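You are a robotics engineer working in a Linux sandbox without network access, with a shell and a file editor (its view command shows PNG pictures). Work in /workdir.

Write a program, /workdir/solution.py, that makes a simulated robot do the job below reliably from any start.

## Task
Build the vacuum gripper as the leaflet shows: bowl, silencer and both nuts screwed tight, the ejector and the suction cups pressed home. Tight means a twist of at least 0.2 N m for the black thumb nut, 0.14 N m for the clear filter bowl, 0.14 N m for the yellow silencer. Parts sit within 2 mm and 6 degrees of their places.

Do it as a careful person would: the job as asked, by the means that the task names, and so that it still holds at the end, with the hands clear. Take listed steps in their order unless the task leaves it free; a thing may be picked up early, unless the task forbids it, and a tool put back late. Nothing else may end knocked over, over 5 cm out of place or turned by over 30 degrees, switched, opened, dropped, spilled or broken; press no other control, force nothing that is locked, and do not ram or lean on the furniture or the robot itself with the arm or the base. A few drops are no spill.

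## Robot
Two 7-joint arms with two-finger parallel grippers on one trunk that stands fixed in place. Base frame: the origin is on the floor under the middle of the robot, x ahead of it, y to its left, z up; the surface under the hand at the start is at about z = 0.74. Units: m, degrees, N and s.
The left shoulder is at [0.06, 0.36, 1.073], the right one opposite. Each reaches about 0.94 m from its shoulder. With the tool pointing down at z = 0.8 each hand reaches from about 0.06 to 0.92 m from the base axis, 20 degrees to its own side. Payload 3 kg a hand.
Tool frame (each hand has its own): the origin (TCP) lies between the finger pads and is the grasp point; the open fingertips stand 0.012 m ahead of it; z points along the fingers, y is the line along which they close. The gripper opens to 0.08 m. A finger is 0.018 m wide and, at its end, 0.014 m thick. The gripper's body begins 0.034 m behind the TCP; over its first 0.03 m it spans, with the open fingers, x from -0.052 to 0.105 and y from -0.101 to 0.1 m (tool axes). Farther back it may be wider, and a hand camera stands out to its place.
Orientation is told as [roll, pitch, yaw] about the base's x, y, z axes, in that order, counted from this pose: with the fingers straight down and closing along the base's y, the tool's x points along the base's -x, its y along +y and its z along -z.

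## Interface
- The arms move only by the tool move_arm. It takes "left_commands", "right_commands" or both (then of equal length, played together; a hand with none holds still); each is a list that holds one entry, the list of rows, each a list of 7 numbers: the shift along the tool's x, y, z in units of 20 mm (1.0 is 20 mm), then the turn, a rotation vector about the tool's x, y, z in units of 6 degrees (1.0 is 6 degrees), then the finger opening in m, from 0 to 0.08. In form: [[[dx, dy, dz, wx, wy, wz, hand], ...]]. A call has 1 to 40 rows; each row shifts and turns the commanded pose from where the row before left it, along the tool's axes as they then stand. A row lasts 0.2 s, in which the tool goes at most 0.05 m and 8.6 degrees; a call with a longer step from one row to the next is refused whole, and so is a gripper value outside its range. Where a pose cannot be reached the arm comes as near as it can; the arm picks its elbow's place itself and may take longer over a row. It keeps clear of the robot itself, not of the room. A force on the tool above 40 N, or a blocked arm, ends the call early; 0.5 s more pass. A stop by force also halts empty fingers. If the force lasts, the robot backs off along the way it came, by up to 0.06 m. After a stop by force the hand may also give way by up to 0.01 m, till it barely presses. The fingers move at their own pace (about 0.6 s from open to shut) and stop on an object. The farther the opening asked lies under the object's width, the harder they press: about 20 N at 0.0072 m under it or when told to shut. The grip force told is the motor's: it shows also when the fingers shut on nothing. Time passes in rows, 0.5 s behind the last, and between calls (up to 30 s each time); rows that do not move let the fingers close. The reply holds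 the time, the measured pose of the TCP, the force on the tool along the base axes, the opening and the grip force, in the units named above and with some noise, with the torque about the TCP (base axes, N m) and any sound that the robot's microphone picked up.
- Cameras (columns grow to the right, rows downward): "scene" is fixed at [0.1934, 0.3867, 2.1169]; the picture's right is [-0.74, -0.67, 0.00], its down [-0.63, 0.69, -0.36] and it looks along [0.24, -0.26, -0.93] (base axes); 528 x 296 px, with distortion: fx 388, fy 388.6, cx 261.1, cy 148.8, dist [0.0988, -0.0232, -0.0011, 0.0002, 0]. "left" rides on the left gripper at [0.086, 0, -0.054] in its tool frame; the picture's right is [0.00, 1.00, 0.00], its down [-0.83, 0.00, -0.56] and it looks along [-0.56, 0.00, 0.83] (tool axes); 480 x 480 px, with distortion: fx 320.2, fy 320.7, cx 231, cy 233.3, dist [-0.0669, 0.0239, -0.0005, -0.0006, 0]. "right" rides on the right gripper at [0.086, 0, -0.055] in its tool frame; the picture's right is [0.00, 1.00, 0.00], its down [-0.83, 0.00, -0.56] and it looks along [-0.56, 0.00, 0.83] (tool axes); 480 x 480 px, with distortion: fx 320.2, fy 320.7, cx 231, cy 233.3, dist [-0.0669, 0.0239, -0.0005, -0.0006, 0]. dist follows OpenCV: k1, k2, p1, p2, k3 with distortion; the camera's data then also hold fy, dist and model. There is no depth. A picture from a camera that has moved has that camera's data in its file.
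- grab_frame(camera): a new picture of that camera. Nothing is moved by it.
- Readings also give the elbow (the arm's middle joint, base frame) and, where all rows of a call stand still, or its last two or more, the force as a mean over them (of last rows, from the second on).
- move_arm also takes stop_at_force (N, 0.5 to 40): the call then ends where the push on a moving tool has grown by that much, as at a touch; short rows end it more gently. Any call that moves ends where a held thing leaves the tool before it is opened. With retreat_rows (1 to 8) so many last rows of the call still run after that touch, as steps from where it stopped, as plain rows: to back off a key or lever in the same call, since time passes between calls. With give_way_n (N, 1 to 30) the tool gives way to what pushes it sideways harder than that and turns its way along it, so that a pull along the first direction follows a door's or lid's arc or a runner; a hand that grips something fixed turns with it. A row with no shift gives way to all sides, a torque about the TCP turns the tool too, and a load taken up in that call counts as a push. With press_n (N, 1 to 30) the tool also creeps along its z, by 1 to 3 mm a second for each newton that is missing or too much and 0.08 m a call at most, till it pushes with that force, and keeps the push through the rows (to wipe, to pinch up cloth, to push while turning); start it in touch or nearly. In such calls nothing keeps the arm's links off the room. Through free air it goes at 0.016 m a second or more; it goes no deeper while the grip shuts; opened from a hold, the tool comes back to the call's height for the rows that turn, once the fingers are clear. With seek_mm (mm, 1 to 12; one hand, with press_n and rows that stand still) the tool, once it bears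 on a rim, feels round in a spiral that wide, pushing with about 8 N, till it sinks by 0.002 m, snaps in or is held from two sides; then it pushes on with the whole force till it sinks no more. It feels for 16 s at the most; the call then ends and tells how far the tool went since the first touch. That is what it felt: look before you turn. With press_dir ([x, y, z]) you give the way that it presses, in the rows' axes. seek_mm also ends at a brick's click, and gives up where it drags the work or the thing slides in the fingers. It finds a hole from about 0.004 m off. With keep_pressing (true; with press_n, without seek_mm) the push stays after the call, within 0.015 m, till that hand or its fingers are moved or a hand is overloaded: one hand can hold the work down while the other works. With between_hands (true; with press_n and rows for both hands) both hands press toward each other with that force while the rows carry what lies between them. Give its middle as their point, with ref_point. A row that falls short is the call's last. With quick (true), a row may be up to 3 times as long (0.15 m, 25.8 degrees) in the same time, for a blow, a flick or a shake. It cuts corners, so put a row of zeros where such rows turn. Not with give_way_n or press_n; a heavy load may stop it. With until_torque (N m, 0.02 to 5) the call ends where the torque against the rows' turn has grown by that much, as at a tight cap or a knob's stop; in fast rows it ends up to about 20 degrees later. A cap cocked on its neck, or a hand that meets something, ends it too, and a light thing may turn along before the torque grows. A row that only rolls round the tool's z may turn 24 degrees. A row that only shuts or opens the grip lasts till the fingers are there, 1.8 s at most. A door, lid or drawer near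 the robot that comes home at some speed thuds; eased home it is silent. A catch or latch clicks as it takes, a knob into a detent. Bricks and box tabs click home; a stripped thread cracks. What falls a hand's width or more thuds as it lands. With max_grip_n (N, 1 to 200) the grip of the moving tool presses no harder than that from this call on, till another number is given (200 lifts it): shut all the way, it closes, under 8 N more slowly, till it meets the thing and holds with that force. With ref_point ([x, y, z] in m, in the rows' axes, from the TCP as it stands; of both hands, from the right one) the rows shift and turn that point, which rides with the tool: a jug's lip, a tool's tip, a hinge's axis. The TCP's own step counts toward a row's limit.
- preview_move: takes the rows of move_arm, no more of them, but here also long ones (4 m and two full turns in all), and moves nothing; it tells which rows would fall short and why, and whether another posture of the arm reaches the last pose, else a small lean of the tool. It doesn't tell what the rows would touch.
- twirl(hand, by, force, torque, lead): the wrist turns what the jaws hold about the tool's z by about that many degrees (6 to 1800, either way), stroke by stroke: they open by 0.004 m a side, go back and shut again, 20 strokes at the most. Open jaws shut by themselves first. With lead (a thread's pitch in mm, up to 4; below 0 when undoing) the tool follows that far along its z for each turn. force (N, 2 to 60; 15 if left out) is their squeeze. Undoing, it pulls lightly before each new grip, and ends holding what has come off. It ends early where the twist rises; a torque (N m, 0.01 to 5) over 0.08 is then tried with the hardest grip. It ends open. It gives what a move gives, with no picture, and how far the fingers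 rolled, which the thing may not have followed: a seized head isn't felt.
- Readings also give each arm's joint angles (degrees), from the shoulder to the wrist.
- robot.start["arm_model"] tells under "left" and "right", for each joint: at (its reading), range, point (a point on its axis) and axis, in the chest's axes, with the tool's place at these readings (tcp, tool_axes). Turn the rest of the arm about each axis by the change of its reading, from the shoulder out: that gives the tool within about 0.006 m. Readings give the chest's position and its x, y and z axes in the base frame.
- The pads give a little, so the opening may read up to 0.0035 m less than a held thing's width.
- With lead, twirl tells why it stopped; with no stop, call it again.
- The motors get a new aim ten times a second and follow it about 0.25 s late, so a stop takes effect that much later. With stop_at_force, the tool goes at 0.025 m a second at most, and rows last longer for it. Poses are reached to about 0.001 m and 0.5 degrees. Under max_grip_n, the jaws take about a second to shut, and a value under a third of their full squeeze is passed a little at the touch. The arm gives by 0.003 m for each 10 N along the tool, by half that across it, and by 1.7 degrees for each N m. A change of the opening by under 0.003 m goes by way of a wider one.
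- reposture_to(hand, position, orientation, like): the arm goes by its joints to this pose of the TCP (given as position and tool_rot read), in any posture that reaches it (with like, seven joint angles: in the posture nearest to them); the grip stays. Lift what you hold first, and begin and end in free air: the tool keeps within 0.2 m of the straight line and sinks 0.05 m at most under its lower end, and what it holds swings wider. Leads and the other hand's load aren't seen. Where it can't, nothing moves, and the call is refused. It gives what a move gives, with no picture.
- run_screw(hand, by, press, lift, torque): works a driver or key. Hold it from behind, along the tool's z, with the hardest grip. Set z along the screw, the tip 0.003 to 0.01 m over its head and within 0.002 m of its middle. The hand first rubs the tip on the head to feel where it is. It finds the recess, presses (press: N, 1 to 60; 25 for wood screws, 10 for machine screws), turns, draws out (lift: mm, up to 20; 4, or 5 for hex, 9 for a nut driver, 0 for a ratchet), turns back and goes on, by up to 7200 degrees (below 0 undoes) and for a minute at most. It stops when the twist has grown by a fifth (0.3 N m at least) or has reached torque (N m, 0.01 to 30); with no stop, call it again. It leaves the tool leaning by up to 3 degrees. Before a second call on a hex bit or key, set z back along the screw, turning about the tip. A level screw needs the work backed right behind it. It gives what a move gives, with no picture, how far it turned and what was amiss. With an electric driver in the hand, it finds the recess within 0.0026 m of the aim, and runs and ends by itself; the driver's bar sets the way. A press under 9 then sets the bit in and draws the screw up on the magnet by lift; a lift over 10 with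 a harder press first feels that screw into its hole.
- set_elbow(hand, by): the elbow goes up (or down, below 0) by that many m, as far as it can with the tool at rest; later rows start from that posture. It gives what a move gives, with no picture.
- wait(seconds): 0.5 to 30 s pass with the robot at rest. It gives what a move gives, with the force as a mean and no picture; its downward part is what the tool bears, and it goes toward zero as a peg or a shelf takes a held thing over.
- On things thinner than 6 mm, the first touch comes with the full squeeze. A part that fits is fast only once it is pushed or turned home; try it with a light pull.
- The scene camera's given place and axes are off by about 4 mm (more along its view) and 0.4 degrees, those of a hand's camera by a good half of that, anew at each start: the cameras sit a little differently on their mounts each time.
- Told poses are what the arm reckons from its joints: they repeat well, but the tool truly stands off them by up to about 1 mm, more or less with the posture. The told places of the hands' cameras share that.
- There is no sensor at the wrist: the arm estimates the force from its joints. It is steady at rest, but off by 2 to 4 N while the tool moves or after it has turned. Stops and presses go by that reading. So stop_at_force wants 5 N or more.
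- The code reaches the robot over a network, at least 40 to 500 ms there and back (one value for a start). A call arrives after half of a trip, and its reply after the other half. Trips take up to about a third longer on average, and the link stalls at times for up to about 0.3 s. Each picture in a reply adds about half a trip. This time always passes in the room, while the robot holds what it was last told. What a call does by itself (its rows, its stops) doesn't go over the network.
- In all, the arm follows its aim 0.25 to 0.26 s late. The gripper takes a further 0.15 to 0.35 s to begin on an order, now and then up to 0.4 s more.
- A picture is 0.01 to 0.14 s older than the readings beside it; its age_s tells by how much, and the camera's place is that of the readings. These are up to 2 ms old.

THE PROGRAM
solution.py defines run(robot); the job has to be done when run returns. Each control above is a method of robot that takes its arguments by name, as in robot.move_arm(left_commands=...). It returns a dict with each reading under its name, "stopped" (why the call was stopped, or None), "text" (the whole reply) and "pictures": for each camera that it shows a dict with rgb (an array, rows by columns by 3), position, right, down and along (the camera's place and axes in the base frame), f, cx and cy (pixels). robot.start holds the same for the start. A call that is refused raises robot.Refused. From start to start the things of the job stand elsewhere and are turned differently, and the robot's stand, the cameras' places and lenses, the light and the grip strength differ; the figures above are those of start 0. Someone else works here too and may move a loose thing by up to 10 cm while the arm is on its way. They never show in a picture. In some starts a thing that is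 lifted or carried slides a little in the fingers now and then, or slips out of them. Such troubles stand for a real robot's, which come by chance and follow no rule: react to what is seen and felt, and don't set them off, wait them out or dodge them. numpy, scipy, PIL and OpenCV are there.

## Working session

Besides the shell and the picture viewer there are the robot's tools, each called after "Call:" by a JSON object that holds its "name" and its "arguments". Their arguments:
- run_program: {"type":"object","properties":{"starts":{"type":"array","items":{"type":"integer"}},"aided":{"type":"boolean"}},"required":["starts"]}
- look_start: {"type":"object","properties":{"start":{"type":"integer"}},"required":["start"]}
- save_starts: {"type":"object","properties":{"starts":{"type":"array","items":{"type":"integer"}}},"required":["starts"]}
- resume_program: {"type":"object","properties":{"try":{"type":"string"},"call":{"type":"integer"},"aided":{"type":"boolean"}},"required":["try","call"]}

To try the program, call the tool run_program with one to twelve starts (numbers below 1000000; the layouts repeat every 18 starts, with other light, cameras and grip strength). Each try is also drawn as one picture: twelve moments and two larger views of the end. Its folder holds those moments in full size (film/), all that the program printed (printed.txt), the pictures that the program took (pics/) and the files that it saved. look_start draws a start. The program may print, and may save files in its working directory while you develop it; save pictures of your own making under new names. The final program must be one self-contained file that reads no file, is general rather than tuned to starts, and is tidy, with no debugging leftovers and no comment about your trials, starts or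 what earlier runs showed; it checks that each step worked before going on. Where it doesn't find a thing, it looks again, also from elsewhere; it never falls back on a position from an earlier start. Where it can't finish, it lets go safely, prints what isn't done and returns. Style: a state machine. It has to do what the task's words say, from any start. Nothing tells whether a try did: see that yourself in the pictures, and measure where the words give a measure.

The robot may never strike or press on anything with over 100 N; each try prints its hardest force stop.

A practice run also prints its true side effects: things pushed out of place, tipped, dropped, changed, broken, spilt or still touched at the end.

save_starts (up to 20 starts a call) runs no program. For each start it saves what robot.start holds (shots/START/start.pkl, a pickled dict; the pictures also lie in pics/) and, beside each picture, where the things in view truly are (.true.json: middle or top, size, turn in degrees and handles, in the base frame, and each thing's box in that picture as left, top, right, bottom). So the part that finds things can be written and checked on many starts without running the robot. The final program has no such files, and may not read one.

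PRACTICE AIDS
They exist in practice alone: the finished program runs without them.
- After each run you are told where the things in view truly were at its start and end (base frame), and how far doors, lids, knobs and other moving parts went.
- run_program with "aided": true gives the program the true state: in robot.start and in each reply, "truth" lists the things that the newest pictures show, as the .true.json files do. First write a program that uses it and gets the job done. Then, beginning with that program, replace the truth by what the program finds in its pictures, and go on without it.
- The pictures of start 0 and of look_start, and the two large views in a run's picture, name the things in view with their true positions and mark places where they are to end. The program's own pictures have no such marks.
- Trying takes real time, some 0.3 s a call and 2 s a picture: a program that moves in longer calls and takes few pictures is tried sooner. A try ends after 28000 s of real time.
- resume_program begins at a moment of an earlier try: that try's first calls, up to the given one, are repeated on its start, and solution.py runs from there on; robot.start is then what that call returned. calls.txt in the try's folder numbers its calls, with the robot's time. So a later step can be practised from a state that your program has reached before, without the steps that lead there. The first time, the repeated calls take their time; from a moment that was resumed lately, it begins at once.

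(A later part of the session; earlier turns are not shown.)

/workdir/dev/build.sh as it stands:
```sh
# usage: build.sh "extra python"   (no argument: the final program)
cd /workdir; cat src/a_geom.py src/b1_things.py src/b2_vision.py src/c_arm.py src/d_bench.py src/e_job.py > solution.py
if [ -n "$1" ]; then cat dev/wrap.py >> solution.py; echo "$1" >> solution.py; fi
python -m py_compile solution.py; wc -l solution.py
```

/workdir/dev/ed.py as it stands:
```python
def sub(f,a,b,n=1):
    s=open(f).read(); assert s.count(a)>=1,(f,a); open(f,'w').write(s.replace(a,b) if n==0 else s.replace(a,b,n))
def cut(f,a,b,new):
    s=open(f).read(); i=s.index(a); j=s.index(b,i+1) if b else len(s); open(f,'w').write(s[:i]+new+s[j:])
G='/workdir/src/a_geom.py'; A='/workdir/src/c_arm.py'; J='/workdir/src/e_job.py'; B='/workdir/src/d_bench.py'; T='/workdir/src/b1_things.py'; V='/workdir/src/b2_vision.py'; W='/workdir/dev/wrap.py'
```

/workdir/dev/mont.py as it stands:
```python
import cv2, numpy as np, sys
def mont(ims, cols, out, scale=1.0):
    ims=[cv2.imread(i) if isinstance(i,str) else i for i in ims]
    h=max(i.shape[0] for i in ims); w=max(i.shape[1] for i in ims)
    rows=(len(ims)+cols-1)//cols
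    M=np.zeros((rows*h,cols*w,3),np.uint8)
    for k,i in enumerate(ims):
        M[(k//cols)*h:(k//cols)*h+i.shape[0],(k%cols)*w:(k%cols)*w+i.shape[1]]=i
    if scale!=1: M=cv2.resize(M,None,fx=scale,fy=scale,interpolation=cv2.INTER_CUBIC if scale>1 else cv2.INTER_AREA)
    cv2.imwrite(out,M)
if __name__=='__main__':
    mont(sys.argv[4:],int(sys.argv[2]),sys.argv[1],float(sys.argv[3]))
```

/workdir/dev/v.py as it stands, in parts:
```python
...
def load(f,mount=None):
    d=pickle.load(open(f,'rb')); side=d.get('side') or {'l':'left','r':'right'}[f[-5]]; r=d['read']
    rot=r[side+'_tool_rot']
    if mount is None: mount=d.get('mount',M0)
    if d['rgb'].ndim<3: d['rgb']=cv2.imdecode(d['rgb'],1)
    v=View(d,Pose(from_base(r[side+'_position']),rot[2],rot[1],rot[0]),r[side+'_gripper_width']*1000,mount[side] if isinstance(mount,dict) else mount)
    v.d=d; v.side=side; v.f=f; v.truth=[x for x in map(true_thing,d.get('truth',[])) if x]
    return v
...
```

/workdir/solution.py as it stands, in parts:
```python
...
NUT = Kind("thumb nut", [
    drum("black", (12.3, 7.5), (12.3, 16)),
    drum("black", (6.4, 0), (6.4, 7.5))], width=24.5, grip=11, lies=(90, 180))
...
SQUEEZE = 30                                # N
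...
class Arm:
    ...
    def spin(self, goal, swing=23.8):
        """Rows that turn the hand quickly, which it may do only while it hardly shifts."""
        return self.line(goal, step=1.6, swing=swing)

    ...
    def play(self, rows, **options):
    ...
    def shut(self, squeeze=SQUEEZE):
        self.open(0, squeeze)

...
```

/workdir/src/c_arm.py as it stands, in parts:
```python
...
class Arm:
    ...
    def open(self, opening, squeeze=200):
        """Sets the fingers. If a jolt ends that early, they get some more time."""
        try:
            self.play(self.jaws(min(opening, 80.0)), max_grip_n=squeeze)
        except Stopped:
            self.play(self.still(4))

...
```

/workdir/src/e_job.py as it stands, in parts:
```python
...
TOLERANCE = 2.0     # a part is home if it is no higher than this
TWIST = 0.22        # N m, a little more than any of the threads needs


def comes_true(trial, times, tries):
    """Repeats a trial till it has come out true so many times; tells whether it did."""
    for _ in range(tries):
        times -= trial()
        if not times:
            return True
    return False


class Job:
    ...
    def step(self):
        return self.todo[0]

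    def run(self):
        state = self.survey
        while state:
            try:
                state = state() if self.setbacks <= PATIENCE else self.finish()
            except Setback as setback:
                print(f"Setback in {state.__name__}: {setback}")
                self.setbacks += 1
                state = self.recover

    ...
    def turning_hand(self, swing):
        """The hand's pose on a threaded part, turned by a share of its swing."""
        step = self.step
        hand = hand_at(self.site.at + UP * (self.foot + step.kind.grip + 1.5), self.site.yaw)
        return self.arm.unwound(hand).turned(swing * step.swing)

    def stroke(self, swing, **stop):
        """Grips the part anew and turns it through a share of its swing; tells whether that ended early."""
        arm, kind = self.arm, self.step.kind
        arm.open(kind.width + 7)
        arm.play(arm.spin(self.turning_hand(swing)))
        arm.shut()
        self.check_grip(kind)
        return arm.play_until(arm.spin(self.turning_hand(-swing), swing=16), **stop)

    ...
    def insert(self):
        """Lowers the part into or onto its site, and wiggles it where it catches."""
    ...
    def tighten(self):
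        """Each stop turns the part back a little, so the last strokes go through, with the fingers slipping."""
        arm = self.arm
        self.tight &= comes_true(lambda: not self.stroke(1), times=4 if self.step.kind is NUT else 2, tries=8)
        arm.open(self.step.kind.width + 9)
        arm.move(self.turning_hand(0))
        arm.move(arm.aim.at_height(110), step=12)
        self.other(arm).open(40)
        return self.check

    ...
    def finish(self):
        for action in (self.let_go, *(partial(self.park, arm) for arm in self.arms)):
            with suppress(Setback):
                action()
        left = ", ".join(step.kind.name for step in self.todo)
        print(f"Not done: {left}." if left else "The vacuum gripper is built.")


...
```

```bash
cd /workdir; python - <<'E'
import glob,os,json,sys
sys.path.insert(0,'dev')
from mont import mont
import cv2
fs=sorted(glob.glob('runs/041_start129/pics/*.png'),key=lambda f:int(os.path.basename(f).split('_')[0]))
sel=[]
for f in fs:
    n=int(os.path.basename(f).split('_')[0]); j=json.load(open(f[:-4]+'.json'))
    if 170<n<380 and j['position'][2]<0.97: sel.append(f)
print([os.path.basename(f) for f in sel])
ims=[]
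for f in sel[:12]:
    im=cv2.imread(f); cv2.putText(im,os.path.basename(f),(5,25),0,0.8,(0,0,255),2); ims.append(im)
mont(ims,4,'view/m.png',0.65)
E
awk '$1>=185 && $1<=330{printf "%s:%s%s ",$1,$2,substr($4,1,1)}' runs/041_start129/calls.txt; echo; grep -E " (steady|tighten) " runs/044_start129/calls.log | sed -n 24,50p | sed -E 's/j\[.*\]e\[[^]]*\]//' | cut -c1-200
```

```text
['177_right.png', '183_right.png', '198_right.png', '208_left.png', '215_left.png', '228_left.png', '233_right.png', '299_right.png', '309_left.png', '314_right.png', '377_right.png']
185:365.1m 186:366.4m 187:369.2m 188:370.4m 189:371.2m 190:372.2m 191:373.4m 192:376.4m 193:376.5g 194:378.1m 195:380.9m 196:384.6m 197:388.6m 198:388.7g 199:389.6m 200:391.2m 201:392.4m 202:393.8m 203:404.0m 204:414.6m 205:424.8m 206:434.6m 207:441.7m 208:443.1m 209:444.4m 210:446.5m 211:447.5m 212:448.7m 213:449.5m 214:451.2m 215:452.2m 216:453.8m 217:454.5m 218:456.6m 219:458.0m 220:459.2m 221:460.4m 222:462.5m 223:465.5m 224:466.3m 225:467.7m 226:469.2m 227:471.2m 228:475.8r 229:477.6m 230:478.8m 231:480.9r 232:483.1m 233:483.1g 234:486.4m 235:486.5g 236:489.3m 237:489.4g 238:492.8m 239:492.9g 240:497.0m 241:497.1g 242:500.7m 243:500.8g 244:501.9m 245:503.7r 246:506.3m 247:506.4g 248:509.6m 249:509.7g 250:512.6m 251:512.7g 252:515.5m 253:515.6g 254:518.9m 255:518.9g 256:521.6m 257:521.7g 258:531.3m 259:531.4g 260:532.7m 261:533.5m 262:537.3m 263:539.0m 264:539.7m 265:541.0m 266:543.1r 267:547.3m 268:547.4g 269:549.7m 270:553.2m 271:557.1m 272:561.2m 273:561.3g 274:562.4m 275:564.0m 276:565.2m 277:567.0m 278:577.4m 279:581.0m 280:582.5m 281:583.7m 282:585.8m 283:586.7m 284:587.9m 285:588.7m 286:590.8m 287:591.8m 288:593.0m 289:593.8m 290:595.9m 291:596.8m 292:598.0m 293:599.0m 294:600.4m 295:602.7m 296:603.9m 297:605.3m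 298:606.5m 299:607.5m 300:609.8m 301:614.5r 302:616.3m 303:617.3m 304:619.6r 305:621.8m 306:621.9g 307:625.7m 308:625.8g 309:628.6m 310:628.7g 311:632.2m 312:632.3g 313:636.3m 314:636.4g 315:640.1m 316:640.1g 317:641.3m 318:643.2r 319:645.5m 320:645.6g 321:649.5m 322:649.5g 323:652.4m 324:652.5g 325:655.3m 326:655.4g 327:658.7m 328:658.7g 329:661.4m 330:661.5g 
213 403.1 steady move l n11 {'stop_at_force': 8} at[379.9  87.9  48.3] rot[-0.3, -29.9, -90.7] F[-2.2, 0.4, 1.2] Tz0.05 w40.3 g0    | part-tcp[  -0.9 -102.9    9.7] foot 35 yaw 143 tilt 0 body[379.   
214 406.5 steady move l n1 {'max_grip_n': 30} at[380.3  87.1  48.5] rot[0.0, -29.9, -90.9] F[-1.8, -1.0, 1.5] Tz-0.01 w5.3 g27    | part-tcp[  -1.3 -102.1    9.5] foot 35 yaw 143 tilt 0 body[379.   9.
215 410.7 steady move r n18  at[379.2 -15.4 108.5] rot[0.0, 0.1, 89.3] F[-0.5, -0.7, 0.5] Tz-0.03 w35.3 g0    | part-tcp[ -0.2   0.4 -50.5] foot 35 yaw 143 tilt 0 body[379.   9.] -91
217 411.7 steady move r n1  at[378.  -15.6  99.9] rot[0.0, 0.1, 89.3] F[0.4, -0.2, 0.4] Tz0.01 w35.3 g0    | part-tcp[  1.    0.6 -41.9] foot 35 yaw 142 tilt 0 body[379.   9.] -91
218 413.3 steady move r n5 {'stop_at_force': 8} at[378.5 -15.2  80. ] rot[0.0, 0.1, 89.3] F[0.5, -0.1, 0.3] Tz0.02 w35.3 g0    | part-tcp[ -0.5   0.2 -22. ] foot 35 yaw 142 tilt 0 body[379.   9.] -91
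219 414.5 steady move r n3 {'stop_at_force': 8} at[379.1 -15.1  74.9] rot[0.0, 0.1, 89.3] F[-0.7, 0.9, -0.6] Tz-0.04 w35.3 g0    | part-tcp[ -1.1   0.1 -16.9] foot 35 yaw 142 tilt 0 body[379.   9.] -9
220 416.4 steady move r n1 {'max_grip_n': 30} at[379.1 -15.2  74.9] rot[0.1, 0.1, 89.3] F[-0.8, -0.8, -1.3] Tz-0.01 w25.5 g26    | part-tcp[ -0.1   0.2 -16.9] foot 35 yaw 143 tilt 0 body[379.   9.] -9
238 480.4 tighten move r n1 {'max_grip_n': 200} at[378.6 -14.9  72.1] rot[-0.1, 0.2, 108.9] F[0.5, -1.3, -0.1] Tz0.15 w33.3 g0    | part-tcp[ -0.6   1.9 -19.1] foot 30 yaw 143 tilt 0 body[379.  11.] -
239 481.4 tighten move r n2  at[378.  -13.7  70.7] rot[-0.1, -0.2, 136.7] F[0.1, -1.0, 0.3] Tz0.1 w33.3 g0    | part-tcp[  0.    0.7 -17.7] foot 30 yaw 143 tilt 0 body[379.  11.] -92
240 482.6 tighten move r n1 {'max_grip_n': 30} at[378.2 -13.8  70.9] rot[-0.1, -0.2, 136.6] F[-0.3, 0.2, 0.0] Tz0.05 w25.2 g27    | part-tcp[ -1.2   0.8 -17.9] foot 30 yaw 143 tilt 0 body[379.  11.] -
241 484.4 tighten move r n6  at[378.  -13.7  71. ] rot[0.2, -0.1, 42.5] F[-0.6, 1.2, 0.5] Tz0.39 w25.2 g26    | part-tcp[  1.    0.7 -18. ] foot 30 yaw 141 tilt 0 body[380.  11.] -92
242 485.9 tighten move r n1 {'max_grip_n': 200} at[378.  -13.7  71. ] rot[0.2, -0.1, 42.5] F[0.9, -1.4, -0.3] Tz0.29 w33.3 g0    | part-tcp[  1.    0.7 -18. ] foot 30 yaw 142 tilt 0 body[380.  11.] -9
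243 487.3 tighten move r n4  at[377.6 -13.6  71.1] rot[-0.3, 0.0, 137.1] F[0.5, -0.4, -1.5] Tz-0.06 w33.3 g0    | part-tcp[  1.4   0.6 -18.1] foot 30 yaw 142 tilt 0 body[380.  11.] -92
244 489.0 tighten move r n1 {'max_grip_n': 30} at[378.1 -13.3  71.2] rot[0.1, -0.4, 136.3] F[3.4, 2.6, 0.3] Tz-0.13 w25.2 g26    | part-tcp[ -0.1   0.3 -18.2] foot 30 yaw 141 tilt 0 body[379.  11.] -9
245 490.8 tighten move r n6  at[377.2 -13.5  70.8] rot[0.2, -0.1, 42.5] F[-1.7, 0.2, 0.3] Tz0.2 w25.5 g26    | part-tcp[  0.8   0.5 -17.8] foot 30 yaw 141 tilt 0 body[379.  11.] -92
275 529.6 tighten move r n1 {'max_grip_n': 200} at[378.8 -14.7  71.1] rot[0.2, 0.1, 65.7] F[0.3, 1.3, -2.3] Tz0.16 w35.3 g0    | part-tcp[ -0.8   3.7 -18.1] foot 30 yaw 139 tilt 0 body[380.  13.] -94
276 530.8 tighten move r n3  at[378.6 -14.6  71.6] rot[0.0, 0.1, 89.5] F[0.4, -0.9, -0.8] Tz0.09 w35.3 g0    | part-tcp[ -0.6   3.6 -18.6] foot 30 yaw 139 tilt 0 body[380.  13.] -94
277 532.2 tighten move r n4  at[378.6 -15.  109.7] rot[0.0, 0.1, 89.3] F[0.8, 0.4, -1.7] Tz-0.01 w35.3 g0    | part-tcp[ -0.6   4.  -56.7] foot 30 yaw 139 tilt 0 body[379.  13.] -94
278 533.4 tighten move l n1 {'max_grip_n': 200} at[385.6  88.9  46.8] rot[0.1, -29.9, -90.8] F[-0.7, -0.5, 0.8] Tz0.03 w40.3 g0    | part-tcp[ -7.6 -99.9   6.2] foot 30 yaw 139 tilt 0 body[379.  13.] 
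349 677.6 steady move l n4  at[385.   89.9 190.2] rot[-0.3, 0.3, -94.4] F[-1.0, 0.7, 0.4] Tz-0.13 w33.0 g0    | part-tcp[   0.    -0.9 -136.2] foot 46 yaw 107 tilt 0 body[379.  13.] -94
350 680.1 steady repo l n0 {'hand': 'left', 'position': [0.37, 0.4401, 1.07], 'orientation': [0, 0, 0], 'like': [np.float64(-14.474767318650764), -45, 0, 155, 0, 70, np.float64(-14.474767318650764)]} 
351 684.1 steady move r n17  at[373.1 -64.6 109.5] rot[0.2, 0.1, 85.5] F[-0.9, 0.0, 0.8] Tz-0.05 w40.3 g0    | part-tcp[ 11.9 153.6 -55.5] foot 46 yaw 107 tilt 0 body[379.  13.] -94
353 686.2 steady move r n4  at[372.3 -68.1  90. ] rot[-0.2, -29.7, 85.6] F[-0.4, 0.2, -0.7] Tz-0.25 w40.3 g0    | part-tcp[ 12.7 157.1 -36. ] foot 46 yaw 107 tilt 0 body[379.  13.] -94
354 688.6 steady move r n9 {'stop_at_force': 8} at[372.1 -68.   56.7] rot[-0.2, -29.7, 85.6] F[-0.7, 1.2, -0.7] Tz0.0 w40.3 g0    | part-tcp[ 12.9 157.   -2.7] foot 46 yaw 107 tilt 0 body[379.  13.] -
355 692.5 steady move r n1 {'max_grip_n': 10} at[372.3 -68.1  56.8] rot[-0.2, -29.7, 85.6] F[-0.8, 0.5, 1.6] Tz-0.04 w5.3 g10    | part-tcp[ 12.7 157.1  -2.8] foot 46 yaw 106 tilt 0 body[379.  13.] -9
356 696.7 steady move l n18  at[384.9  89.3 109.1] rot[-0.1, 0.3, -94.5] F[-0.6, 0.9, 0.8] Tz-0.12 w33.0 g0    | part-tcp[  0.1  -0.3 -55.1] foot 46 yaw 106 tilt 0 body[379.  13.] -95
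358 697.9 steady move l n2  at[384.9  88.   86.5] rot[-0.1, 0.4, -95.1] F[-1.8, -0.2, 1.4] Tz-0.08 w33.0 g0    | part-tcp[  0.1   1.  -32.5] foot 46 yaw 106 tilt 0 body[379.  13.] -95
```

View /workdir/view/m.png

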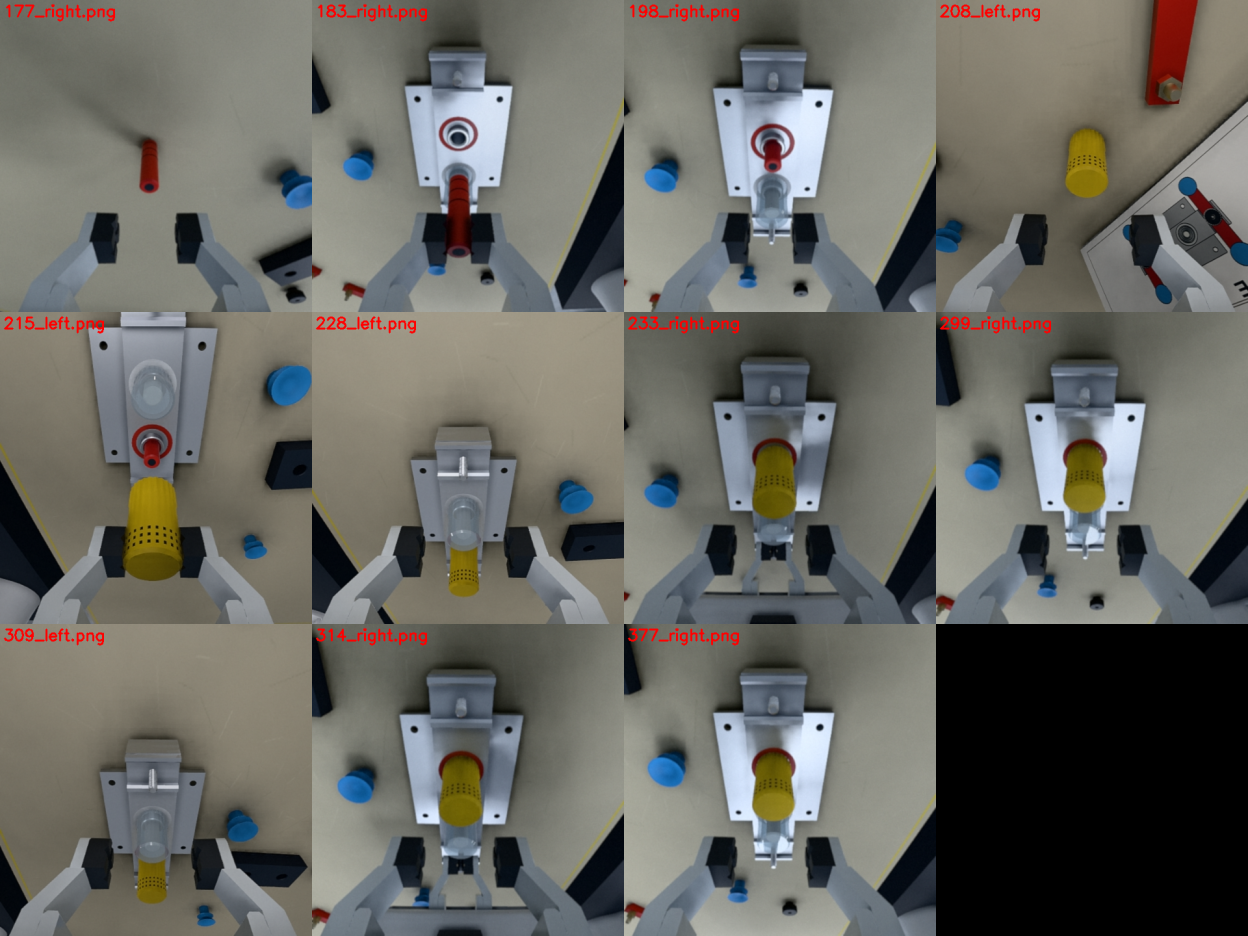

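```bash
cd /workdir; grep -c "comes_true(trial" src/e_job.py; python - <<'E'
exec(open('dev/ed.py').read())
sub(J,'''def comes_true(trial, times, tries):
    """Repeats a trial till it has come out true so many times; tells whether it did."""
    for _ in range(tries):
        times -= trial()
''','''def comes_true(action, times, tries):
    """Repeats an action till it has come out true so many times; tells whether it did."""
    for _ in range(tries):
        times -= action()
''')
sub(J,'''any of the threads needs
''','''any of the threads needs
MISHAPS = (Setback, ValueError, IndexError, cv2.error)      # all but the first come from unreadable pictures
''')
sub(J,'''            except Setback as setback:
                print(f"Setback in''','''            except MISHAPS as setback:
                print(f"Setback in''')
sub(J,'''            with suppress(Setback):
                action()''','''            with suppress(*MISHAPS):
                action()''')
sub(J,'''        arm.play(arm.spin(self.turning_hand(swing)))
        arm.shut()
''','''        arm.play(arm.spin(self.turning_hand(swing)))
        arm.shut(SQUEEZE + 8 if kind is NUT else SQUEEZE)
''')
sub(J,"times=4 if self.step.kind is NUT else 2, tries=8","times=6 if self.step.kind is NUT else 2, tries=12")
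E
sh dev/build.sh; awk 'length>120{print FILENAME": "FNR}' solution.py; diff dev/final_v1.py solution.py; cp solution.py dev/final_v2.py
```

```text
1
1581 solution.py
1137a1138
> MISHAPS = (Setback, ValueError, IndexError, cv2.error)      # all but the first come from unreadable pictures
1140,1141c1141,1142
< def comes_true(trial, times, tries):
<     """Repeats a trial till it has come out true so many times; tells whether it did."""
---
> def comes_true(action, times, tries):
>     """Repeats an action till it has come out true so many times; tells whether it did."""
1143c1144
<         times -= trial()
---
>         times -= action()
1176c1177
<             except Setback as setback:
---
>             except MISHAPS as setback:
1281c1282
<         arm.shut()
---
>         arm.shut(SQUEEZE + 8 if kind is NUT else SQUEEZE)
1500c1501
<         self.tight &= comes_true(lambda: not self.stroke(1), times=4 if self.step.kind is NUT else 2, tries=8)
---
>         self.tight &= comes_true(lambda: not self.stroke(1), times=6 if self.step.kind is NUT else 2, tries=12)
1573c1574
<             with suppress(Setback):
---
>             with suppress(*MISHAPS):
```

Call:
{"name": "run_program", "arguments": {"starts": [137,138,139,140,141,142,143,144,145,146,147,148]}}

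```text
start 137: the program ran to its end; ended at 1268 s after 585 calls; force stops 1, the hardest at 40 N; side effects: none; picture: runs/045_start137/film.png
truly, at the start (base frame, m): silver gripper body middle [0.599, 0.109, 0.766], turned -82.0 degrees; red cross bar middle [0.533, 0.301, 0.753], turned -52.0 degrees; red cross bar middle [0.414, 0.147, 0.753], turned 45.0 degrees; black thumb nut middle [0.671, 0.359, 0.748], turned -37.0 degrees; black thumb nut middle [0.701, 0.508, 0.748], turned -77.0 degrees; blue suction cup middle [0.358, -0.143, 0.752], turned 88.0 degrees; blue suction cup middle [0.511, -0.249, 0.752], turned -138.0 degrees; blue suction cup middle [0.698, -0.077, 0.752], turned -81.0 degrees; blue suction cup middle [0.453, -0.056, 0.752], turned 109.0 degrees; red ejector cartridge middle [0.739, -0.064, 0.764], turned -179.0 degrees; clear filter bowl middle [0.648, -0.146, 0.758], turned -59.0 degrees; yellow silencer middle [0.499, -0.131, 0.763], turned 100.0 degrees; leaflet middle [0.908, 0.142, 0.873], turned -88.0 degrees; black cartridge stand middle [0.555, -0.06, 0.749], turned -90.0 degrees
truly, at the end (base frame, m): silver gripper body middle [0.546, 0.081, 0.766], turned -94.0 degrees; red cross bar middle [0.54, 0.006, 0.783], turned -95.0 degrees; red cross bar middle [0.551, 0.157, 0.783], turned 86.0 degrees; white filter element middle [0.547, 0.106, 0.776], turned 42.0 degrees; black thumb nut middle [0.551, 0.157, 0.788], turned -110.0 degrees; black thumb nut middle [0.54, 0.005, 0.788], turned -141.0 degrees; blue suction cup middle [0.609, 0.153, 0.799], turned -174.0 degrees; blue suction cup middle [0.482, 0.01, 0.799], turned -123.0 degrees; blue suction cup middle [0.598, 0.001,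 0.799], turned -52.0 degrees; blue suction cup middle [0.494, 0.161, 0.799], turned 14.0 degrees; clear filter bowl middle [0.548, 0.105, 0.788], turned -33.0 degrees; yellow silencer middle [0.544, 0.057, 0.793], turned 111.0 degrees
The vacuum gripper is built.

start 138: the program ran to its end; ended at 1474 s after 636 calls; force stops 1, the hardest at 40 N; side effects: none; picture: runs/045_start138/film.png
truly, at the start (base frame, m): silver gripper body middle [0.619, 0.036, 0.766], turned -84.0 degrees; red cross bar middle [0.638, 0.18, 0.753], turned 101.0 degrees; red cross bar middle [0.445, 0.303, 0.753], turned 67.0 degrees; white filter element middle [0.713, -0.213, 0.764], turned 15.0 degrees; black thumb nut middle [0.709, 0.366, 0.748], turned 6.0 degrees; black thumb nut middle [0.51, 0.07, 0.748], turned -10.0 degrees; blue suction cup middle [0.429, 0.136, 0.752], turned -66.0 degrees; blue suction cup middle [0.466, 0.008, 0.752], turned 42.0 degrees; blue suction cup middle [0.545, -0.177, 0.752], turned -85.0 degrees; blue suction cup middle [0.464, -0.081, 0.752], turned 10.0 degrees; red ejector cartridge middle [0.703, 0.02, 0.764], turned 105.0 degrees; clear filter bowl middle [0.644, -0.327, 0.758], turned 36.0 degrees; yellow silencer middle [0.503, -0.304, 0.763], turned 146.0 degrees; leaflet middle [0.884, 0.023, 0.873], turned -82.0 degrees; black cartridge stand middle [0.555, -0.11, 0.749], turned -90.0 degrees
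truly, at the end (base frame, m): silver gripper body middle [0.34, -0.009, 0.766], turned -92.0 degrees; red cross bar middle [0.337, -0.085, 0.783], turned -92.0 degrees; red cross bar middle [0.341, 0.067, 0.783], turned -92.0 degrees; white filter element middle [0.34, 0.015, 0.776], turned 60.0 degrees; black thumb nut middle [0.338, -0.085, 0.788], turned -129.0 degrees; black thumb nut middle [0.342, 0.067, 0.788], turned -78.0 degrees; blue suction cup middle [0.279, -0.083, 0.799], turned -6.0 degrees; blue suction cup middle [0.283, 0.069, 0.799], turned 48.0 degrees; blue suction cup middle [0.395, -0.087, 0.799], turned -42.0 degrees; blue suction cup middle [0.399, 0.065, 0.799], turned 70.0 degrees; clear filter bowl middle [0.341, 0.015, 0.788], turned 93.0 degrees; yellow silencer middle [0.339, -0.033, 0.793], turned -171.0 degrees; black cartridge stand middle [0.555, -0.11, 0.749], turned -90.0 degrees
Setback in insert: the suction cup does not go on
The vacuum gripper is built.

start 139: the program ran to its end; ended at 1275 s after 585 calls; force stops 2, the hardest at 40 N; side effects: none; picture: runs/045_start139/film.png
truly, at the start (base frame, m): silver gripper body middle [0.554, 0.174, 0.766], turned -150.0 degrees; red cross bar middle [0.416, 0.335, 0.753], turned -89.0 degrees; red cross bar middle [0.684, 0.459, 0.753], turned 21.0 degrees; white filter element middle [0.598, -0.155, 0.764], turned -84.0 degrees; black thumb nut middle [0.751, 0.171, 0.748], turned 132.0 degrees; black thumb nut middle [0.685, 0.309, 0.748], turned -14.0 degrees; blue suction cup middle [0.749, 0.008, 0.752], turned -94.0 degrees; blue suction cup middle [0.413, 0.083, 0.752], turned -108.0 degrees; blue suction cup middle [0.6, -0.236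, 0.752], turned 127.0 degrees; blue suction cup middle [0.775, -0.172, 0.752], turned 103.0 degrees; red ejector cartridge middle [0.65, -0.037, 0.764], turned -5.0 degrees; clear filter bowl middle [0.673, 0.012, 0.758], turned -70.0 degrees; yellow silencer middle [0.544, -0.161, 0.763], turned 87.0 degrees; black cartridge stand middle [0.555, -0.06, 0.749], turned -90.0 degrees; leaflet middle [0.896, 0.111, 0.873], turned -94.0 degrees
truly, at the end (base frame, m): silver gripper body middle [0.536, 0.09, 0.766], turned -93.0 degrees; red cross bar middle [0.54, 0.166, 0.783], turned -93.0 degrees; red cross bar middle [0.532, 0.014, 0.783], turned -93.0 degrees; white filter element middle [0.537, 0.114, 0.776], turned -56.0 degrees; black thumb nut middle [0.532, 0.014, 0.788], turned 62.0 degrees; black thumb nut middle [0.54, 0.166, 0.788], turned -100.0 degrees; blue suction cup middle [0.59, 0.011, 0.799], turned 113.0 degrees; blue suction cup middle [0.482, 0.169, 0.799], turned -97.0 degrees; blue suction cup middle [0.598, 0.163, 0.799], turned -116.0 degrees; blue suction cup middle [0.474, 0.018, 0.799], turned 115.0 degrees; clear filter bowl middle [0.537, 0.114, 0.788], turned -73.0 degrees; yellow silencer middle [0.534, 0.066, 0.793], turned 113.0 degrees
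The vacuum gripper is built.

start 140: the program ran to its end; ended at 1273 s after 609 calls; force stops 0; side effects: none; picture: runs/045_start140/film.png
truly, at the start (base frame, m): silver gripper body middle [0.623, 0.136, 0.766], turned -80.0 degrees; red cross bar middle [0.543, 0.298, 0.753], turned -85.0 degrees; red cross bar middle [0.395, 0.18, 0.753], turned 99.0 degrees; white filter element middle [0.746, 0.143, 0.764], turned -66.0 degrees; black thumb nut middle [0.706, 0.306, 0.748], turned 154.0 degrees; black thumb nut middle [0.663, 0.378, 0.748], turned 115.0 degrees; blue suction cup middle [0.462, -0.182, 0.752], turned -31.0 degrees; blue suction cup middle [0.428, 0.12, 0.752], turned 43.0 degrees; blue suction cup middle [0.564, -0.176, 0.752], turned -14.0 degrees; blue suction cup middle [0.819, -0.091, 0.752], turned -160.0 degrees; red ejector cartridge middle [0.525, 0.104, 0.764], turned -53.0 degrees; clear filter bowl middle [0.759, -0.031, 0.758], turned 125.0 degrees; yellow silencer middle [0.737, 0.226, 0.763], turned -99.0 degrees; black cartridge stand middle [0.555, -0.06, 0.749], turned -90.0 degrees; leaflet middle [0.898, 0.173, 0.873], turned -90.0 degrees
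truly, at the end (base frame, m): silver gripper body middle [0.433, -0.018, 0.766], turned -95.0 degrees; red cross bar middle [0.426, -0.094, 0.783], turned 86.0 degrees; red cross bar middle [0.438, 0.057, 0.783], turned -94.0 degrees; white filter element middle [0.435, 0.005, 0.776], turned -117.0 degrees; black thumb nut middle [0.426, -0.094, 0.788], turned 17.0 degrees; black thumb nut middle [0.439, 0.057, 0.788], turned 26.0 degrees; blue suction cup middle [0.38, 0.062, 0.799], turned -109.0 degrees; blue suction cup middle [0.496, 0.053, 0.799], turned 9.0 degrees; blue suction cup middle [0.369, -0.09, 0.799], turned -19.0 degrees; blue suction cup middle [0.484, -0.099, 0.799], turned -119.0 degrees; clear filter bowl middle [0.434, 0.005, 0.788], turned 151.0 degrees; yellow silencer middle [0.431, -0.042, 0.793], turned -151.0 degrees
Setback in fetch: the cross bar is not where it was
The vacuum gripper is built.

start 141: the program ran to its end; ended at 1221 s after 584 calls; force stops 0; side effects: none; picture: runs/045_start141/film.png
truly, at the start (base frame, m): silver gripper body middle [0.446, 0.111, 0.766], turned -77.0 degrees; red cross bar middle [0.682, 0.384, 0.753], turned 56.0 degrees; red cross bar middle [0.504, 0.365, 0.753], turned 163.0 degrees; white filter element middle [0.651, -0.181, 0.764], turned -146.0 degrees; black thumb nut middle [0.678, 0.468, 0.748], turned 47.0 degrees; black thumb nut middle [0.642, 0.191, 0.748], turned 111.0 degrees; blue suction cup middle [0.703, -0.044, 0.752], turned -158.0 degrees; blue suction cup middle [0.406, -0.032, 0.752], turned 30.0 degrees; blue suction cup middle [0.457, -0.134, 0.752], turned 158.0 degrees; blue suction cup middle [0.707, -0.116, 0.752], turned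 160.0 degrees; red ejector cartridge middle [0.683, 0.108, 0.764], turned 91.0 degrees; clear filter bowl middle [0.488, -0.275, 0.758], turned 96.0 degrees; yellow silencer middle [0.588, -0.14, 0.763], turned 15.0 degrees; black cartridge stand middle [0.555, -0.06, 0.749], turned -90.0 degrees
truly, at the end (base frame, m): silver gripper body middle [0.523, 0.09, 0.766], turned -94.0 degrees; red cross bar middle [0.517, 0.014, 0.783], turned -94.0 degrees; red cross bar middle [0.529, 0.166, 0.783], turned -94.0 degrees; white filter element middle [0.525, 0.114, 0.776], turned -123.0 degrees; black thumb nut middle [0.518, 0.014, 0.788], turned -17.0 degrees; black thumb nut middle [0.529, 0.166, 0.788], turned 9.0 degrees; blue suction cup middle [0.575, 0.01, 0.799], turned -133.0 degrees; blue suction cup middle [0.471, 0.17, 0.799], turned -60.0 degrees; blue suction cup middle [0.587, 0.162, 0.799], turned -102.0 degrees; blue suction cup middle [0.46, 0.019, 0.799], turned 172.0 degrees; clear filter bowl middle [0.525, 0.114, 0.788], turned 121.0 degrees; yellow silencer middle [0.522, 0.066, 0.793], turned 26.0 degrees
The vacuum gripper is built.

start 142: the program ran to its end; ended at 1351 s after 598 calls; force stops 0; side effects: none; picture: runs/045_start142/film.png
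truly, at the start (base frame, m): silver gripper body middle [0.673, 0.263, 0.766], turned -4.0 degrees; red cross bar middle [0.653, -0.027, 0.753], turned -176.0 degrees; red cross bar middle [0.443, -0.027, 0.753], turned -158.0 degrees; white filter element middle [0.639, -0.376, 0.764], turned 86.0 degrees; black thumb nut middle [0.51, 0.165, 0.748], turned -161.0 degrees; black thumb nut middle [0.384, 0.258, 0.748], turned -107.0 degrees; blue suction cup middle [0.564, -0.268, 0.752], turned -6.0 degrees; blue suction cup middle [0.596, -0.056, 0.752], turned -158.0 degrees; blue suction cup middle [0.455, -0.213, 0.752], turned 41.0 degrees; blue suction cup middle [0.648, -0.142, 0.752], turned -51.0 degrees; red ejector cartridge middle [0.537, -0.026, 0.764], turned 159.0 degrees; clear filter bowl middle [0.754, -0.132, 0.758], turned 178.0 degrees; yellow silencer middle [0.685, -0.318, 0.763], turned 130.0 degrees; black cartridge stand middle [0.555, -0.16, 0.749], turned -90.0 degrees; leaflet middle [0.894, -0.019, 0.873], turned -91.0 degrees
truly, at the end (base frame, m): silver gripper body middle [0.339, 0.037, 0.766], turned -97.0 degrees; red cross bar middle [0.329, -0.038, 0.783], turned -97.0 degrees; red cross bar middle [0.347, 0.113, 0.783], turned -97.0 degrees; white filter element middle [0.341, 0.061, 0.776], turned 136.0 degrees; black thumb nut middle [0.33, -0.038, 0.788], turned 95.0 degrees; black thumb nut middle [0.347, 0.113, 0.788], turned -172.0 degrees; blue suction cup middle [0.405, 0.106, 0.799], turned 123.0 degrees; blue suction cup middle [0.272, -0.031, 0.799], turned -167.0 degrees; blue suction cup middle [0.289, 0.12, 0.799], turned -10.0 degrees; blue suction cup middle [0.387, -0.045, 0.799], turned 1.0 degrees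; clear filter bowl middle [0.341, 0.061, 0.788], turned -98.0 degrees; yellow silencer middle [0.336, 0.013, 0.793], turned -177.0 degrees; black cartridge stand middle [0.555, -0.16, 0.749], turned -90.0 degrees
Setback in fetch: the cross bar is not where it was
The vacuum gripper is built.

start 143: the program ran to its end; ended at 1354 s after 609 calls; force stops 0; side effects: none; picture: runs/045_start143/film.png
truly, at the start (base frame, m): silver gripper body middle [0.587, 0.108, 0.766], turned -98.0 degrees; red cross bar middle [0.53, 0.472, 0.753], turned 82.0 degrees; red cross bar middle [0.694, 0.313, 0.753], turned -172.0 degrees; white filter element middle [0.46, 0.12, 0.764], turned 71.0 degrees; black thumb nut middle [0.383, 0.402, 0.748], turned 174.0 degrees; black thumb nut middle [0.57, 0.388, 0.748], turned 55.0 degrees; blue suction cup middle [0.464, -0.053, 0.752], turned -58.0 degrees; blue suction cup middle [0.417, 0.116, 0.752], turned -10.0 degrees; blue suction cup middle [0.669, -0.284, 0.752], turned -86.0 degrees; blue suction cup middle [0.526, -0.335, 0.752], turned 108.0 degrees; red ejector cartridge middle [0.698, 0.067, 0.764], turned 69.0 degrees; clear filter bowl middle [0.685, 0.197, 0.758], turned 126.0 degrees; yellow silencer middle [0.656, -0.132, 0.763], turned 27.0 degrees; black cartridge stand middle [0.555, -0.06, 0.749], turned -90.0 degrees; leaflet middle [0.899, 0.112, 0.873], turned -91.0 degrees
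truly, at the end (base frame, m): silver gripper body middle [0.535, 0.092, 0.766], turned -96.0 degrees; red cross bar middle [0.543, 0.168, 0.783], turned 84.0 degrees; red cross bar middle [0.527, 0.017, 0.783], turned 84.0 degrees; white filter element middle [0.538, 0.116, 0.776], turned 25.0 degrees; black thumb nut middle [0.543, 0.168, 0.788], turned 104.0 degrees; black thumb nut middle [0.527, 0.017, 0.788], turned 18.0 degrees; blue suction cup middle [0.6, 0.162, 0.799], turned 102.0 degrees; blue suction cup middle [0.485, 0.174, 0.799], turned -59.0 degrees; blue suction cup middle [0.584, 0.011, 0.799], turned -30.0 degrees; blue suction cup middle [0.469, 0.023, 0.799], turned 131.0 degrees; clear filter bowl middle [0.538, 0.116, 0.788], turned 105.0 degrees; yellow silencer middle [0.532, 0.068, 0.793], turned 51.0 degrees
Setback in fetch: the cross bar is not where it was
The vacuum gripper is built.

start 144: the program ran to its end; ended at 1377 s after 612 calls; force stops 0; side effects: none; picture: runs/045_start144/film.png
truly, at the start (base frame, m): silver gripper body middle [0.589, 0.185, 0.766], turned -89.0 degrees; red cross bar middle [0.542, 0.331, 0.753], turned 78.0 degrees; red cross bar middle [0.679, 0.443, 0.753], turned -176.0 degrees; white filter element middle [0.485, 0.147, 0.764], turned 67.0 degrees; black thumb nut middle [0.606, 0.461, 0.748], turned 112.0 degrees; black thumb nut middle [0.354, 0.236, 0.748], turned -39.0 degrees; blue suction cup middle [0.508, -0.289, 0.752], turned 179.0 degrees; blue suction cup middle [0.696, 0.26, 0.752], turned -85.0 degrees; blue suction cup middle [0.747, -0.082, 0.752], turned 41.0 degrees; blue suction cup middle [0.557, -0.127, 0.752], turned -106.0 degrees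; red ejector cartridge middle [0.463, -0.108, 0.764], turned 88.0 degrees; clear filter bowl middle [0.503, -0.104, 0.758], turned -110.0 degrees; yellow silencer middle [0.69, -0.124, 0.763], turned -147.0 degrees; leaflet middle [0.881, 0.168, 0.873], turned -92.0 degrees; black cartridge stand middle [0.555, -0.01, 0.749], turned -90.0 degrees
truly, at the end (base frame, m): silver gripper body middle [0.428, 0.02, 0.766], turned -95.0 degrees; red cross bar middle [0.434, 0.096, 0.783], turned -95.0 degrees; red cross bar middle [0.421, -0.056, 0.783], turned 85.0 degrees; white filter element middle [0.43, 0.044, 0.776], turned 47.0 degrees; black thumb nut middle [0.421, -0.056, 0.788], turned -7.0 degrees; black thumb nut middle [0.435, 0.096, 0.788], turned -96.0 degrees; blue suction cup middle [0.492, 0.091, 0.799], turned -45.0 degrees; blue suction cup middle [0.363, -0.051, 0.799], turned -31.0 degrees; blue suction cup middle [0.479, -0.061, 0.799], turned 81.0 degrees; clear filter bowl middle [0.43, 0.044, 0.788], turned -57.0 degrees; yellow silencer middle [0.426, -0.004, 0.793], turned -122.0 degrees
Setback in fetch: the cross bar is not in the fingers
The vacuum gripper is built.

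start 145: the program ran to its end; ended at 1178 s after 575 calls; force stops 0; side effects: none; picture: runs/045_start145/film.png
truly, at the start (base frame, m): silver gripper body middle [0.635, 0.129, 0.766], turned 3.0 degrees; red cross bar middle [0.756, 0.227, 0.753], turned -93.0 degrees; red cross bar middle [0.513, 0.394, 0.753], turned 74.0 degrees; white filter element middle [0.786, 0.084, 0.764], turned 85.0 degrees; black thumb nut middle [0.775, 0.286, 0.748], turned 32.0 degrees; black thumb nut middle [0.733, 0.4, 0.748], turned -91.0 degrees; blue suction cup middle [0.489, 0.114, 0.752], turned 147.0 degrees; blue suction cup middle [0.784, 0.013, 0.752], turned 123.0 degrees; blue suction cup middle [0.494, 0.018, 0.752], turned 107.0 degrees; blue suction cup middle [0.581, -0.164, 0.752], turned -161.0 degrees; red ejector cartridge middle [0.648, 0.011, 0.764], turned 79.0 degrees; clear filter bowl middle [0.411, -0.013, 0.758], turned 45.0 degrees; yellow silencer middle [0.496, -0.178, 0.763], turned -173.0 degrees; black cartridge stand middle [0.605, -0.06, 0.749], turned -90.0 degrees; leaflet middle [0.951, 0.102, 0.873], turned -93.0 degrees
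truly, at the end (base frame, m): silver gripper body middle [0.329, 0.034, 0.766], turned -99.0 degrees; red cross bar middle [0.318, -0.041, 0.783], turned 81.0 degrees; red cross bar middle [0.341, 0.109, 0.783], turned -99.0 degrees; white filter element middle [0.333, 0.058, 0.776], turned 44.0 degrees; black thumb nut middle [0.318, -0.041, 0.788], turned -107.0 degrees; black thumb nut middle [0.341, 0.109, 0.788], turned -170.0 degrees; blue suction cup middle [0.398, 0.1, 0.799], turned 78.0 degrees; blue suction cup middle [0.375, -0.05, 0.799], turned -18.0 degrees; blue suction cup middle [0.284, 0.118, 0.799], turned 113.0 degrees; blue suction cup middle [0.261, -0.032, 0.799], turned -154.0 degrees; clear filter bowl middle [0.333, 0.058, 0.788], turned 51.0 degrees; yellow silencer middle [0.326, 0.011, 0.793], turned -152.0 degrees
The vacuum gripper is built.

start 146: the program ran to its end; ended at 1358 s after 592 calls; force stops 0; side effects: none; picture: runs/045_start146/film.png
truly, at the start (base frame, m): silver gripper body middle [0.619, 0.185, 0.766], turned 105.0 degrees; red cross bar middle [0.677, 0.388, 0.753], turned -82.0 degrees; red cross bar middle [0.506, 0.446, 0.753], turned 122.0 degrees; white filter element middle [0.505, 0.139, 0.764], turned -74.0 degrees; black thumb nut middle [0.727, 0.19, 0.748], turned -55.0 degrees; black thumb nut middle [0.615, 0.511, 0.748], turned -97.0 degrees; blue suction cup middle [0.72, -0.208, 0.752], turned -73.0 degrees; blue suction cup middle [0.622, -0.19, 0.752], turned -36.0 degrees; blue suction cup middle [0.798, -0.163, 0.752], turned 96.0 degrees; blue suction cup middle [0.427, -0.032, 0.752], turned -62.0 degrees; red ejector cartridge middle [0.574, 0.018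, 0.764], turned -170.0 degrees; clear filter bowl middle [0.425, -0.154, 0.758], turned 134.0 degrees; yellow silencer middle [0.692, -0.015, 0.763], turned -98.0 degrees; black cartridge stand middle [0.555, -0.06, 0.749], turned -90.0 degrees; leaflet middle [0.884, 0.109, 0.873], turned -83.0 degrees
truly, at the end (base frame, m): silver gripper body middle [0.42, 0.113, 0.766], turned 87.0 degrees; red cross bar middle [0.424, 0.189, 0.783], turned -93.0 degrees; red cross bar middle [0.417, 0.037, 0.783], turned 87.0 degrees; white filter element middle [0.419, 0.089, 0.776], turned -73.0 degrees; black thumb nut middle [0.425, 0.189, 0.788], turned -164.0 degrees; black thumb nut middle [0.416, 0.037, 0.788], turned -158.0 degrees; blue suction cup middle [0.482, 0.186, 0.799], turned 59.0 degrees; blue suction cup middle [0.359, 0.04, 0.799], turned -26.0 degrees; blue suction cup middle [0.366, 0.192, 0.799], turned 48.0 degrees; blue suction cup middle [0.475, 0.034, 0.799], turned -49.0 degrees; clear filter bowl middle [0.419, 0.089, 0.788], turned 145.0 degrees; yellow silencer middle [0.422, 0.137, 0.793], turned -68.0 degrees
The vacuum gripper is built.

start 147: the program ran to its end; ended at 1268 s after 594 calls; force stops 0; side effects: none; picture: runs/045_start147/film.png
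truly, at the start (base frame, m): silver gripper body middle [0.573, 0.159, 0.766], turned -97.0 degrees; red cross bar middle [0.706, 0.228, 0.753], turned -146.0 degrees; red cross bar middle [0.591, 0.394, 0.753], turned -142.0 degrees; white filter element middle [0.476, -0.023, 0.764], turned -41.0 degrees; black thumb nut middle [0.349, 0.302, 0.748], turned 142.0 degrees; black thumb nut middle [0.608, 0.034, 0.748], turned -89.0 degrees; blue suction cup middle [0.433, 0.239, 0.752], turned 12.0 degrees; blue suction cup middle [0.648, -0.053, 0.752], turned 82.0 degrees; blue suction cup middle [0.49, 0.027, 0.752], turned 99.0 degrees; blue suction cup middle [0.514, -0.195, 0.752], turned 47.0 degrees; red ejector cartridge middle [0.579, -0.307, 0.764], turned -128.0 degrees; clear filter bowl middle [0.357, -0.116, 0.758], turned -19.0 degrees; yellow silencer middle [0.721, 0.113, 0.763], turned 172.0 degrees; black cartridge stand middle [0.555, -0.06, 0.749], turned -90.0 degrees
truly, at the end (base frame, m): silver gripper body middle [0.371, 0.023, 0.766], turned -86.0 degrees; red cross bar middle [0.376, -0.053, 0.783], turned -86.0 degrees; red cross bar middle [0.365, 0.099, 0.783], turned 94.0 degrees; white filter element middle [0.369, 0.047, 0.776], turned -33.0 degrees; black thumb nut middle [0.365, 0.099, 0.788], turned 78.0 degrees; black thumb nut middle [0.376, -0.053, 0.788], turned -177.0 degrees; blue suction cup middle [0.423, 0.103, 0.799], turned -29.0 degrees; blue suction cup middle [0.434, -0.049, 0.799], turned 146.0 degrees; blue suction cup middle [0.307, 0.094, 0.799], turned -168.0 degrees; blue suction cup middle [0.318, -0.057, 0.799], turned 66.0 degrees; clear filter bowl middle [0.369, 0.047, 0.788], turned -14.0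 degrees; yellow silencer middle [0.372, -0.001, 0.793], turned 132.0 degrees
The vacuum gripper is built.

start 148: the program ran to its end; ended at 1285 s after 668 calls; force stops 0; side effects: none; picture: runs/045_start148/film.png
truly, at the start (base frame, m): silver gripper body middle [0.412, 0.127, 0.766], turned 117.0 degrees; red cross bar middle [0.589, 0.103, 0.753], turned -85.0 degrees; red cross bar middle [0.676, 0.46, 0.753], turned -114.0 degrees; white filter element middle [0.74, 0.006, 0.764], turned 48.0 degrees; black thumb nut middle [0.593, 0.215, 0.748], turned 107.0 degrees; black thumb nut middle [0.765, 0.153, 0.748], turned 15.0 degrees; blue suction cup middle [0.584, 0.036, 0.752], turned 138.0 degrees; blue suction cup middle [0.736, -0.155, 0.752], turned 1.0 degrees; blue suction cup middle [0.504, -0.278, 0.752], turned -53.0 degrees; blue suction cup middle [0.636, 0.03, 0.752], turned -94.0 degrees; red ejector cartridge middle [0.676, -0.016, 0.764], turned -138.0 degrees; clear filter bowl middle [0.633, 0.279, 0.758], turned -126.0 degrees; yellow silencer middle [0.595, -0.194, 0.763], turned -57.0 degrees; black cartridge stand middle [0.555, -0.06, 0.749], turned -90.0 degrees
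truly, at the end (base frame, m): silver gripper body middle [0.426, 0.073, 0.766], turned 85.0 degrees; red cross bar middle [0.42, -0.003, 0.783], turned -95.0 degrees; red cross bar middle [0.433, 0.149, 0.783], turned -94.0 degrees; white filter element middle [0.424, 0.049, 0.776], turned 18.0 degrees; black thumb nut middle [0.42, -0.003, 0.788], turned 164.0 degrees; black thumb nut middle [0.432, 0.149, 0.788], turned -73.0 degrees; blue suction cup middle [0.478, -0.007, 0.799], turned -1.0 degrees; blue suction cup middle [0.375, 0.153, 0.799], turned -49.0 degrees; blue suction cup middle [0.363, 0.002, 0.799], turned -53.0 degrees; blue suction cup middle [0.491, 0.144, 0.799], turned -129.0 degrees; clear filter bowl middle [0.424, 0.049, 0.788], turned -161.0 degrees; yellow silencer middle [0.428, 0.097, 0.793], turned -18.0 degrees
Setback in aim: stopped in row 13 (left hand): the held thing left the tool; the commanded pose is now the measured one
Setback in check: the thumb nut is not on the work
Setback in fetch: the thumb nut is not in the fingers
The vacuum gripper is built.
```

```bash
cd /workdir; python - <<'E'
import glob,os,json,sys,cv2
sys.path.insert(0,'dev')
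from mont import mont
def close(s):
    fs=sorted(glob.glob(f'runs/045_start{s}/pics/*.png'),key=lambda f:int(os.path.basename(f).split('_')[0]))
    return [(f,json.load(open(f[:-4]+'.json'))['position'][2]) for f in fs if 'scene' not in f]
def lab(f):
    im=cv2.imread(f); cv2.putText(im,f.split('start')[1][:3]+' '+os.path.basename(f)[:-4],(5,28),0,0.9,(0,0,255),2); return im
mont([lab(close(s)[-1][0]) for s in range(137,149)],4,'view/m.png',0.68)
ims=[]
for s in (138,144,148):
    c=close(s)
    for i in range(24,len(c)-12):
        if c[i][1]<1.0 and c[i+1][1]>1.0:
            j=next(k for k in range(i+1,len(c)) if c[k][1]<1.0); ims+=[lab(c[i-1][0]),lab(c[i][0]),lab(c[j][0])]
mont(ims,6,'view/m2.png',0.55)
E
```

```text
(no output)
```

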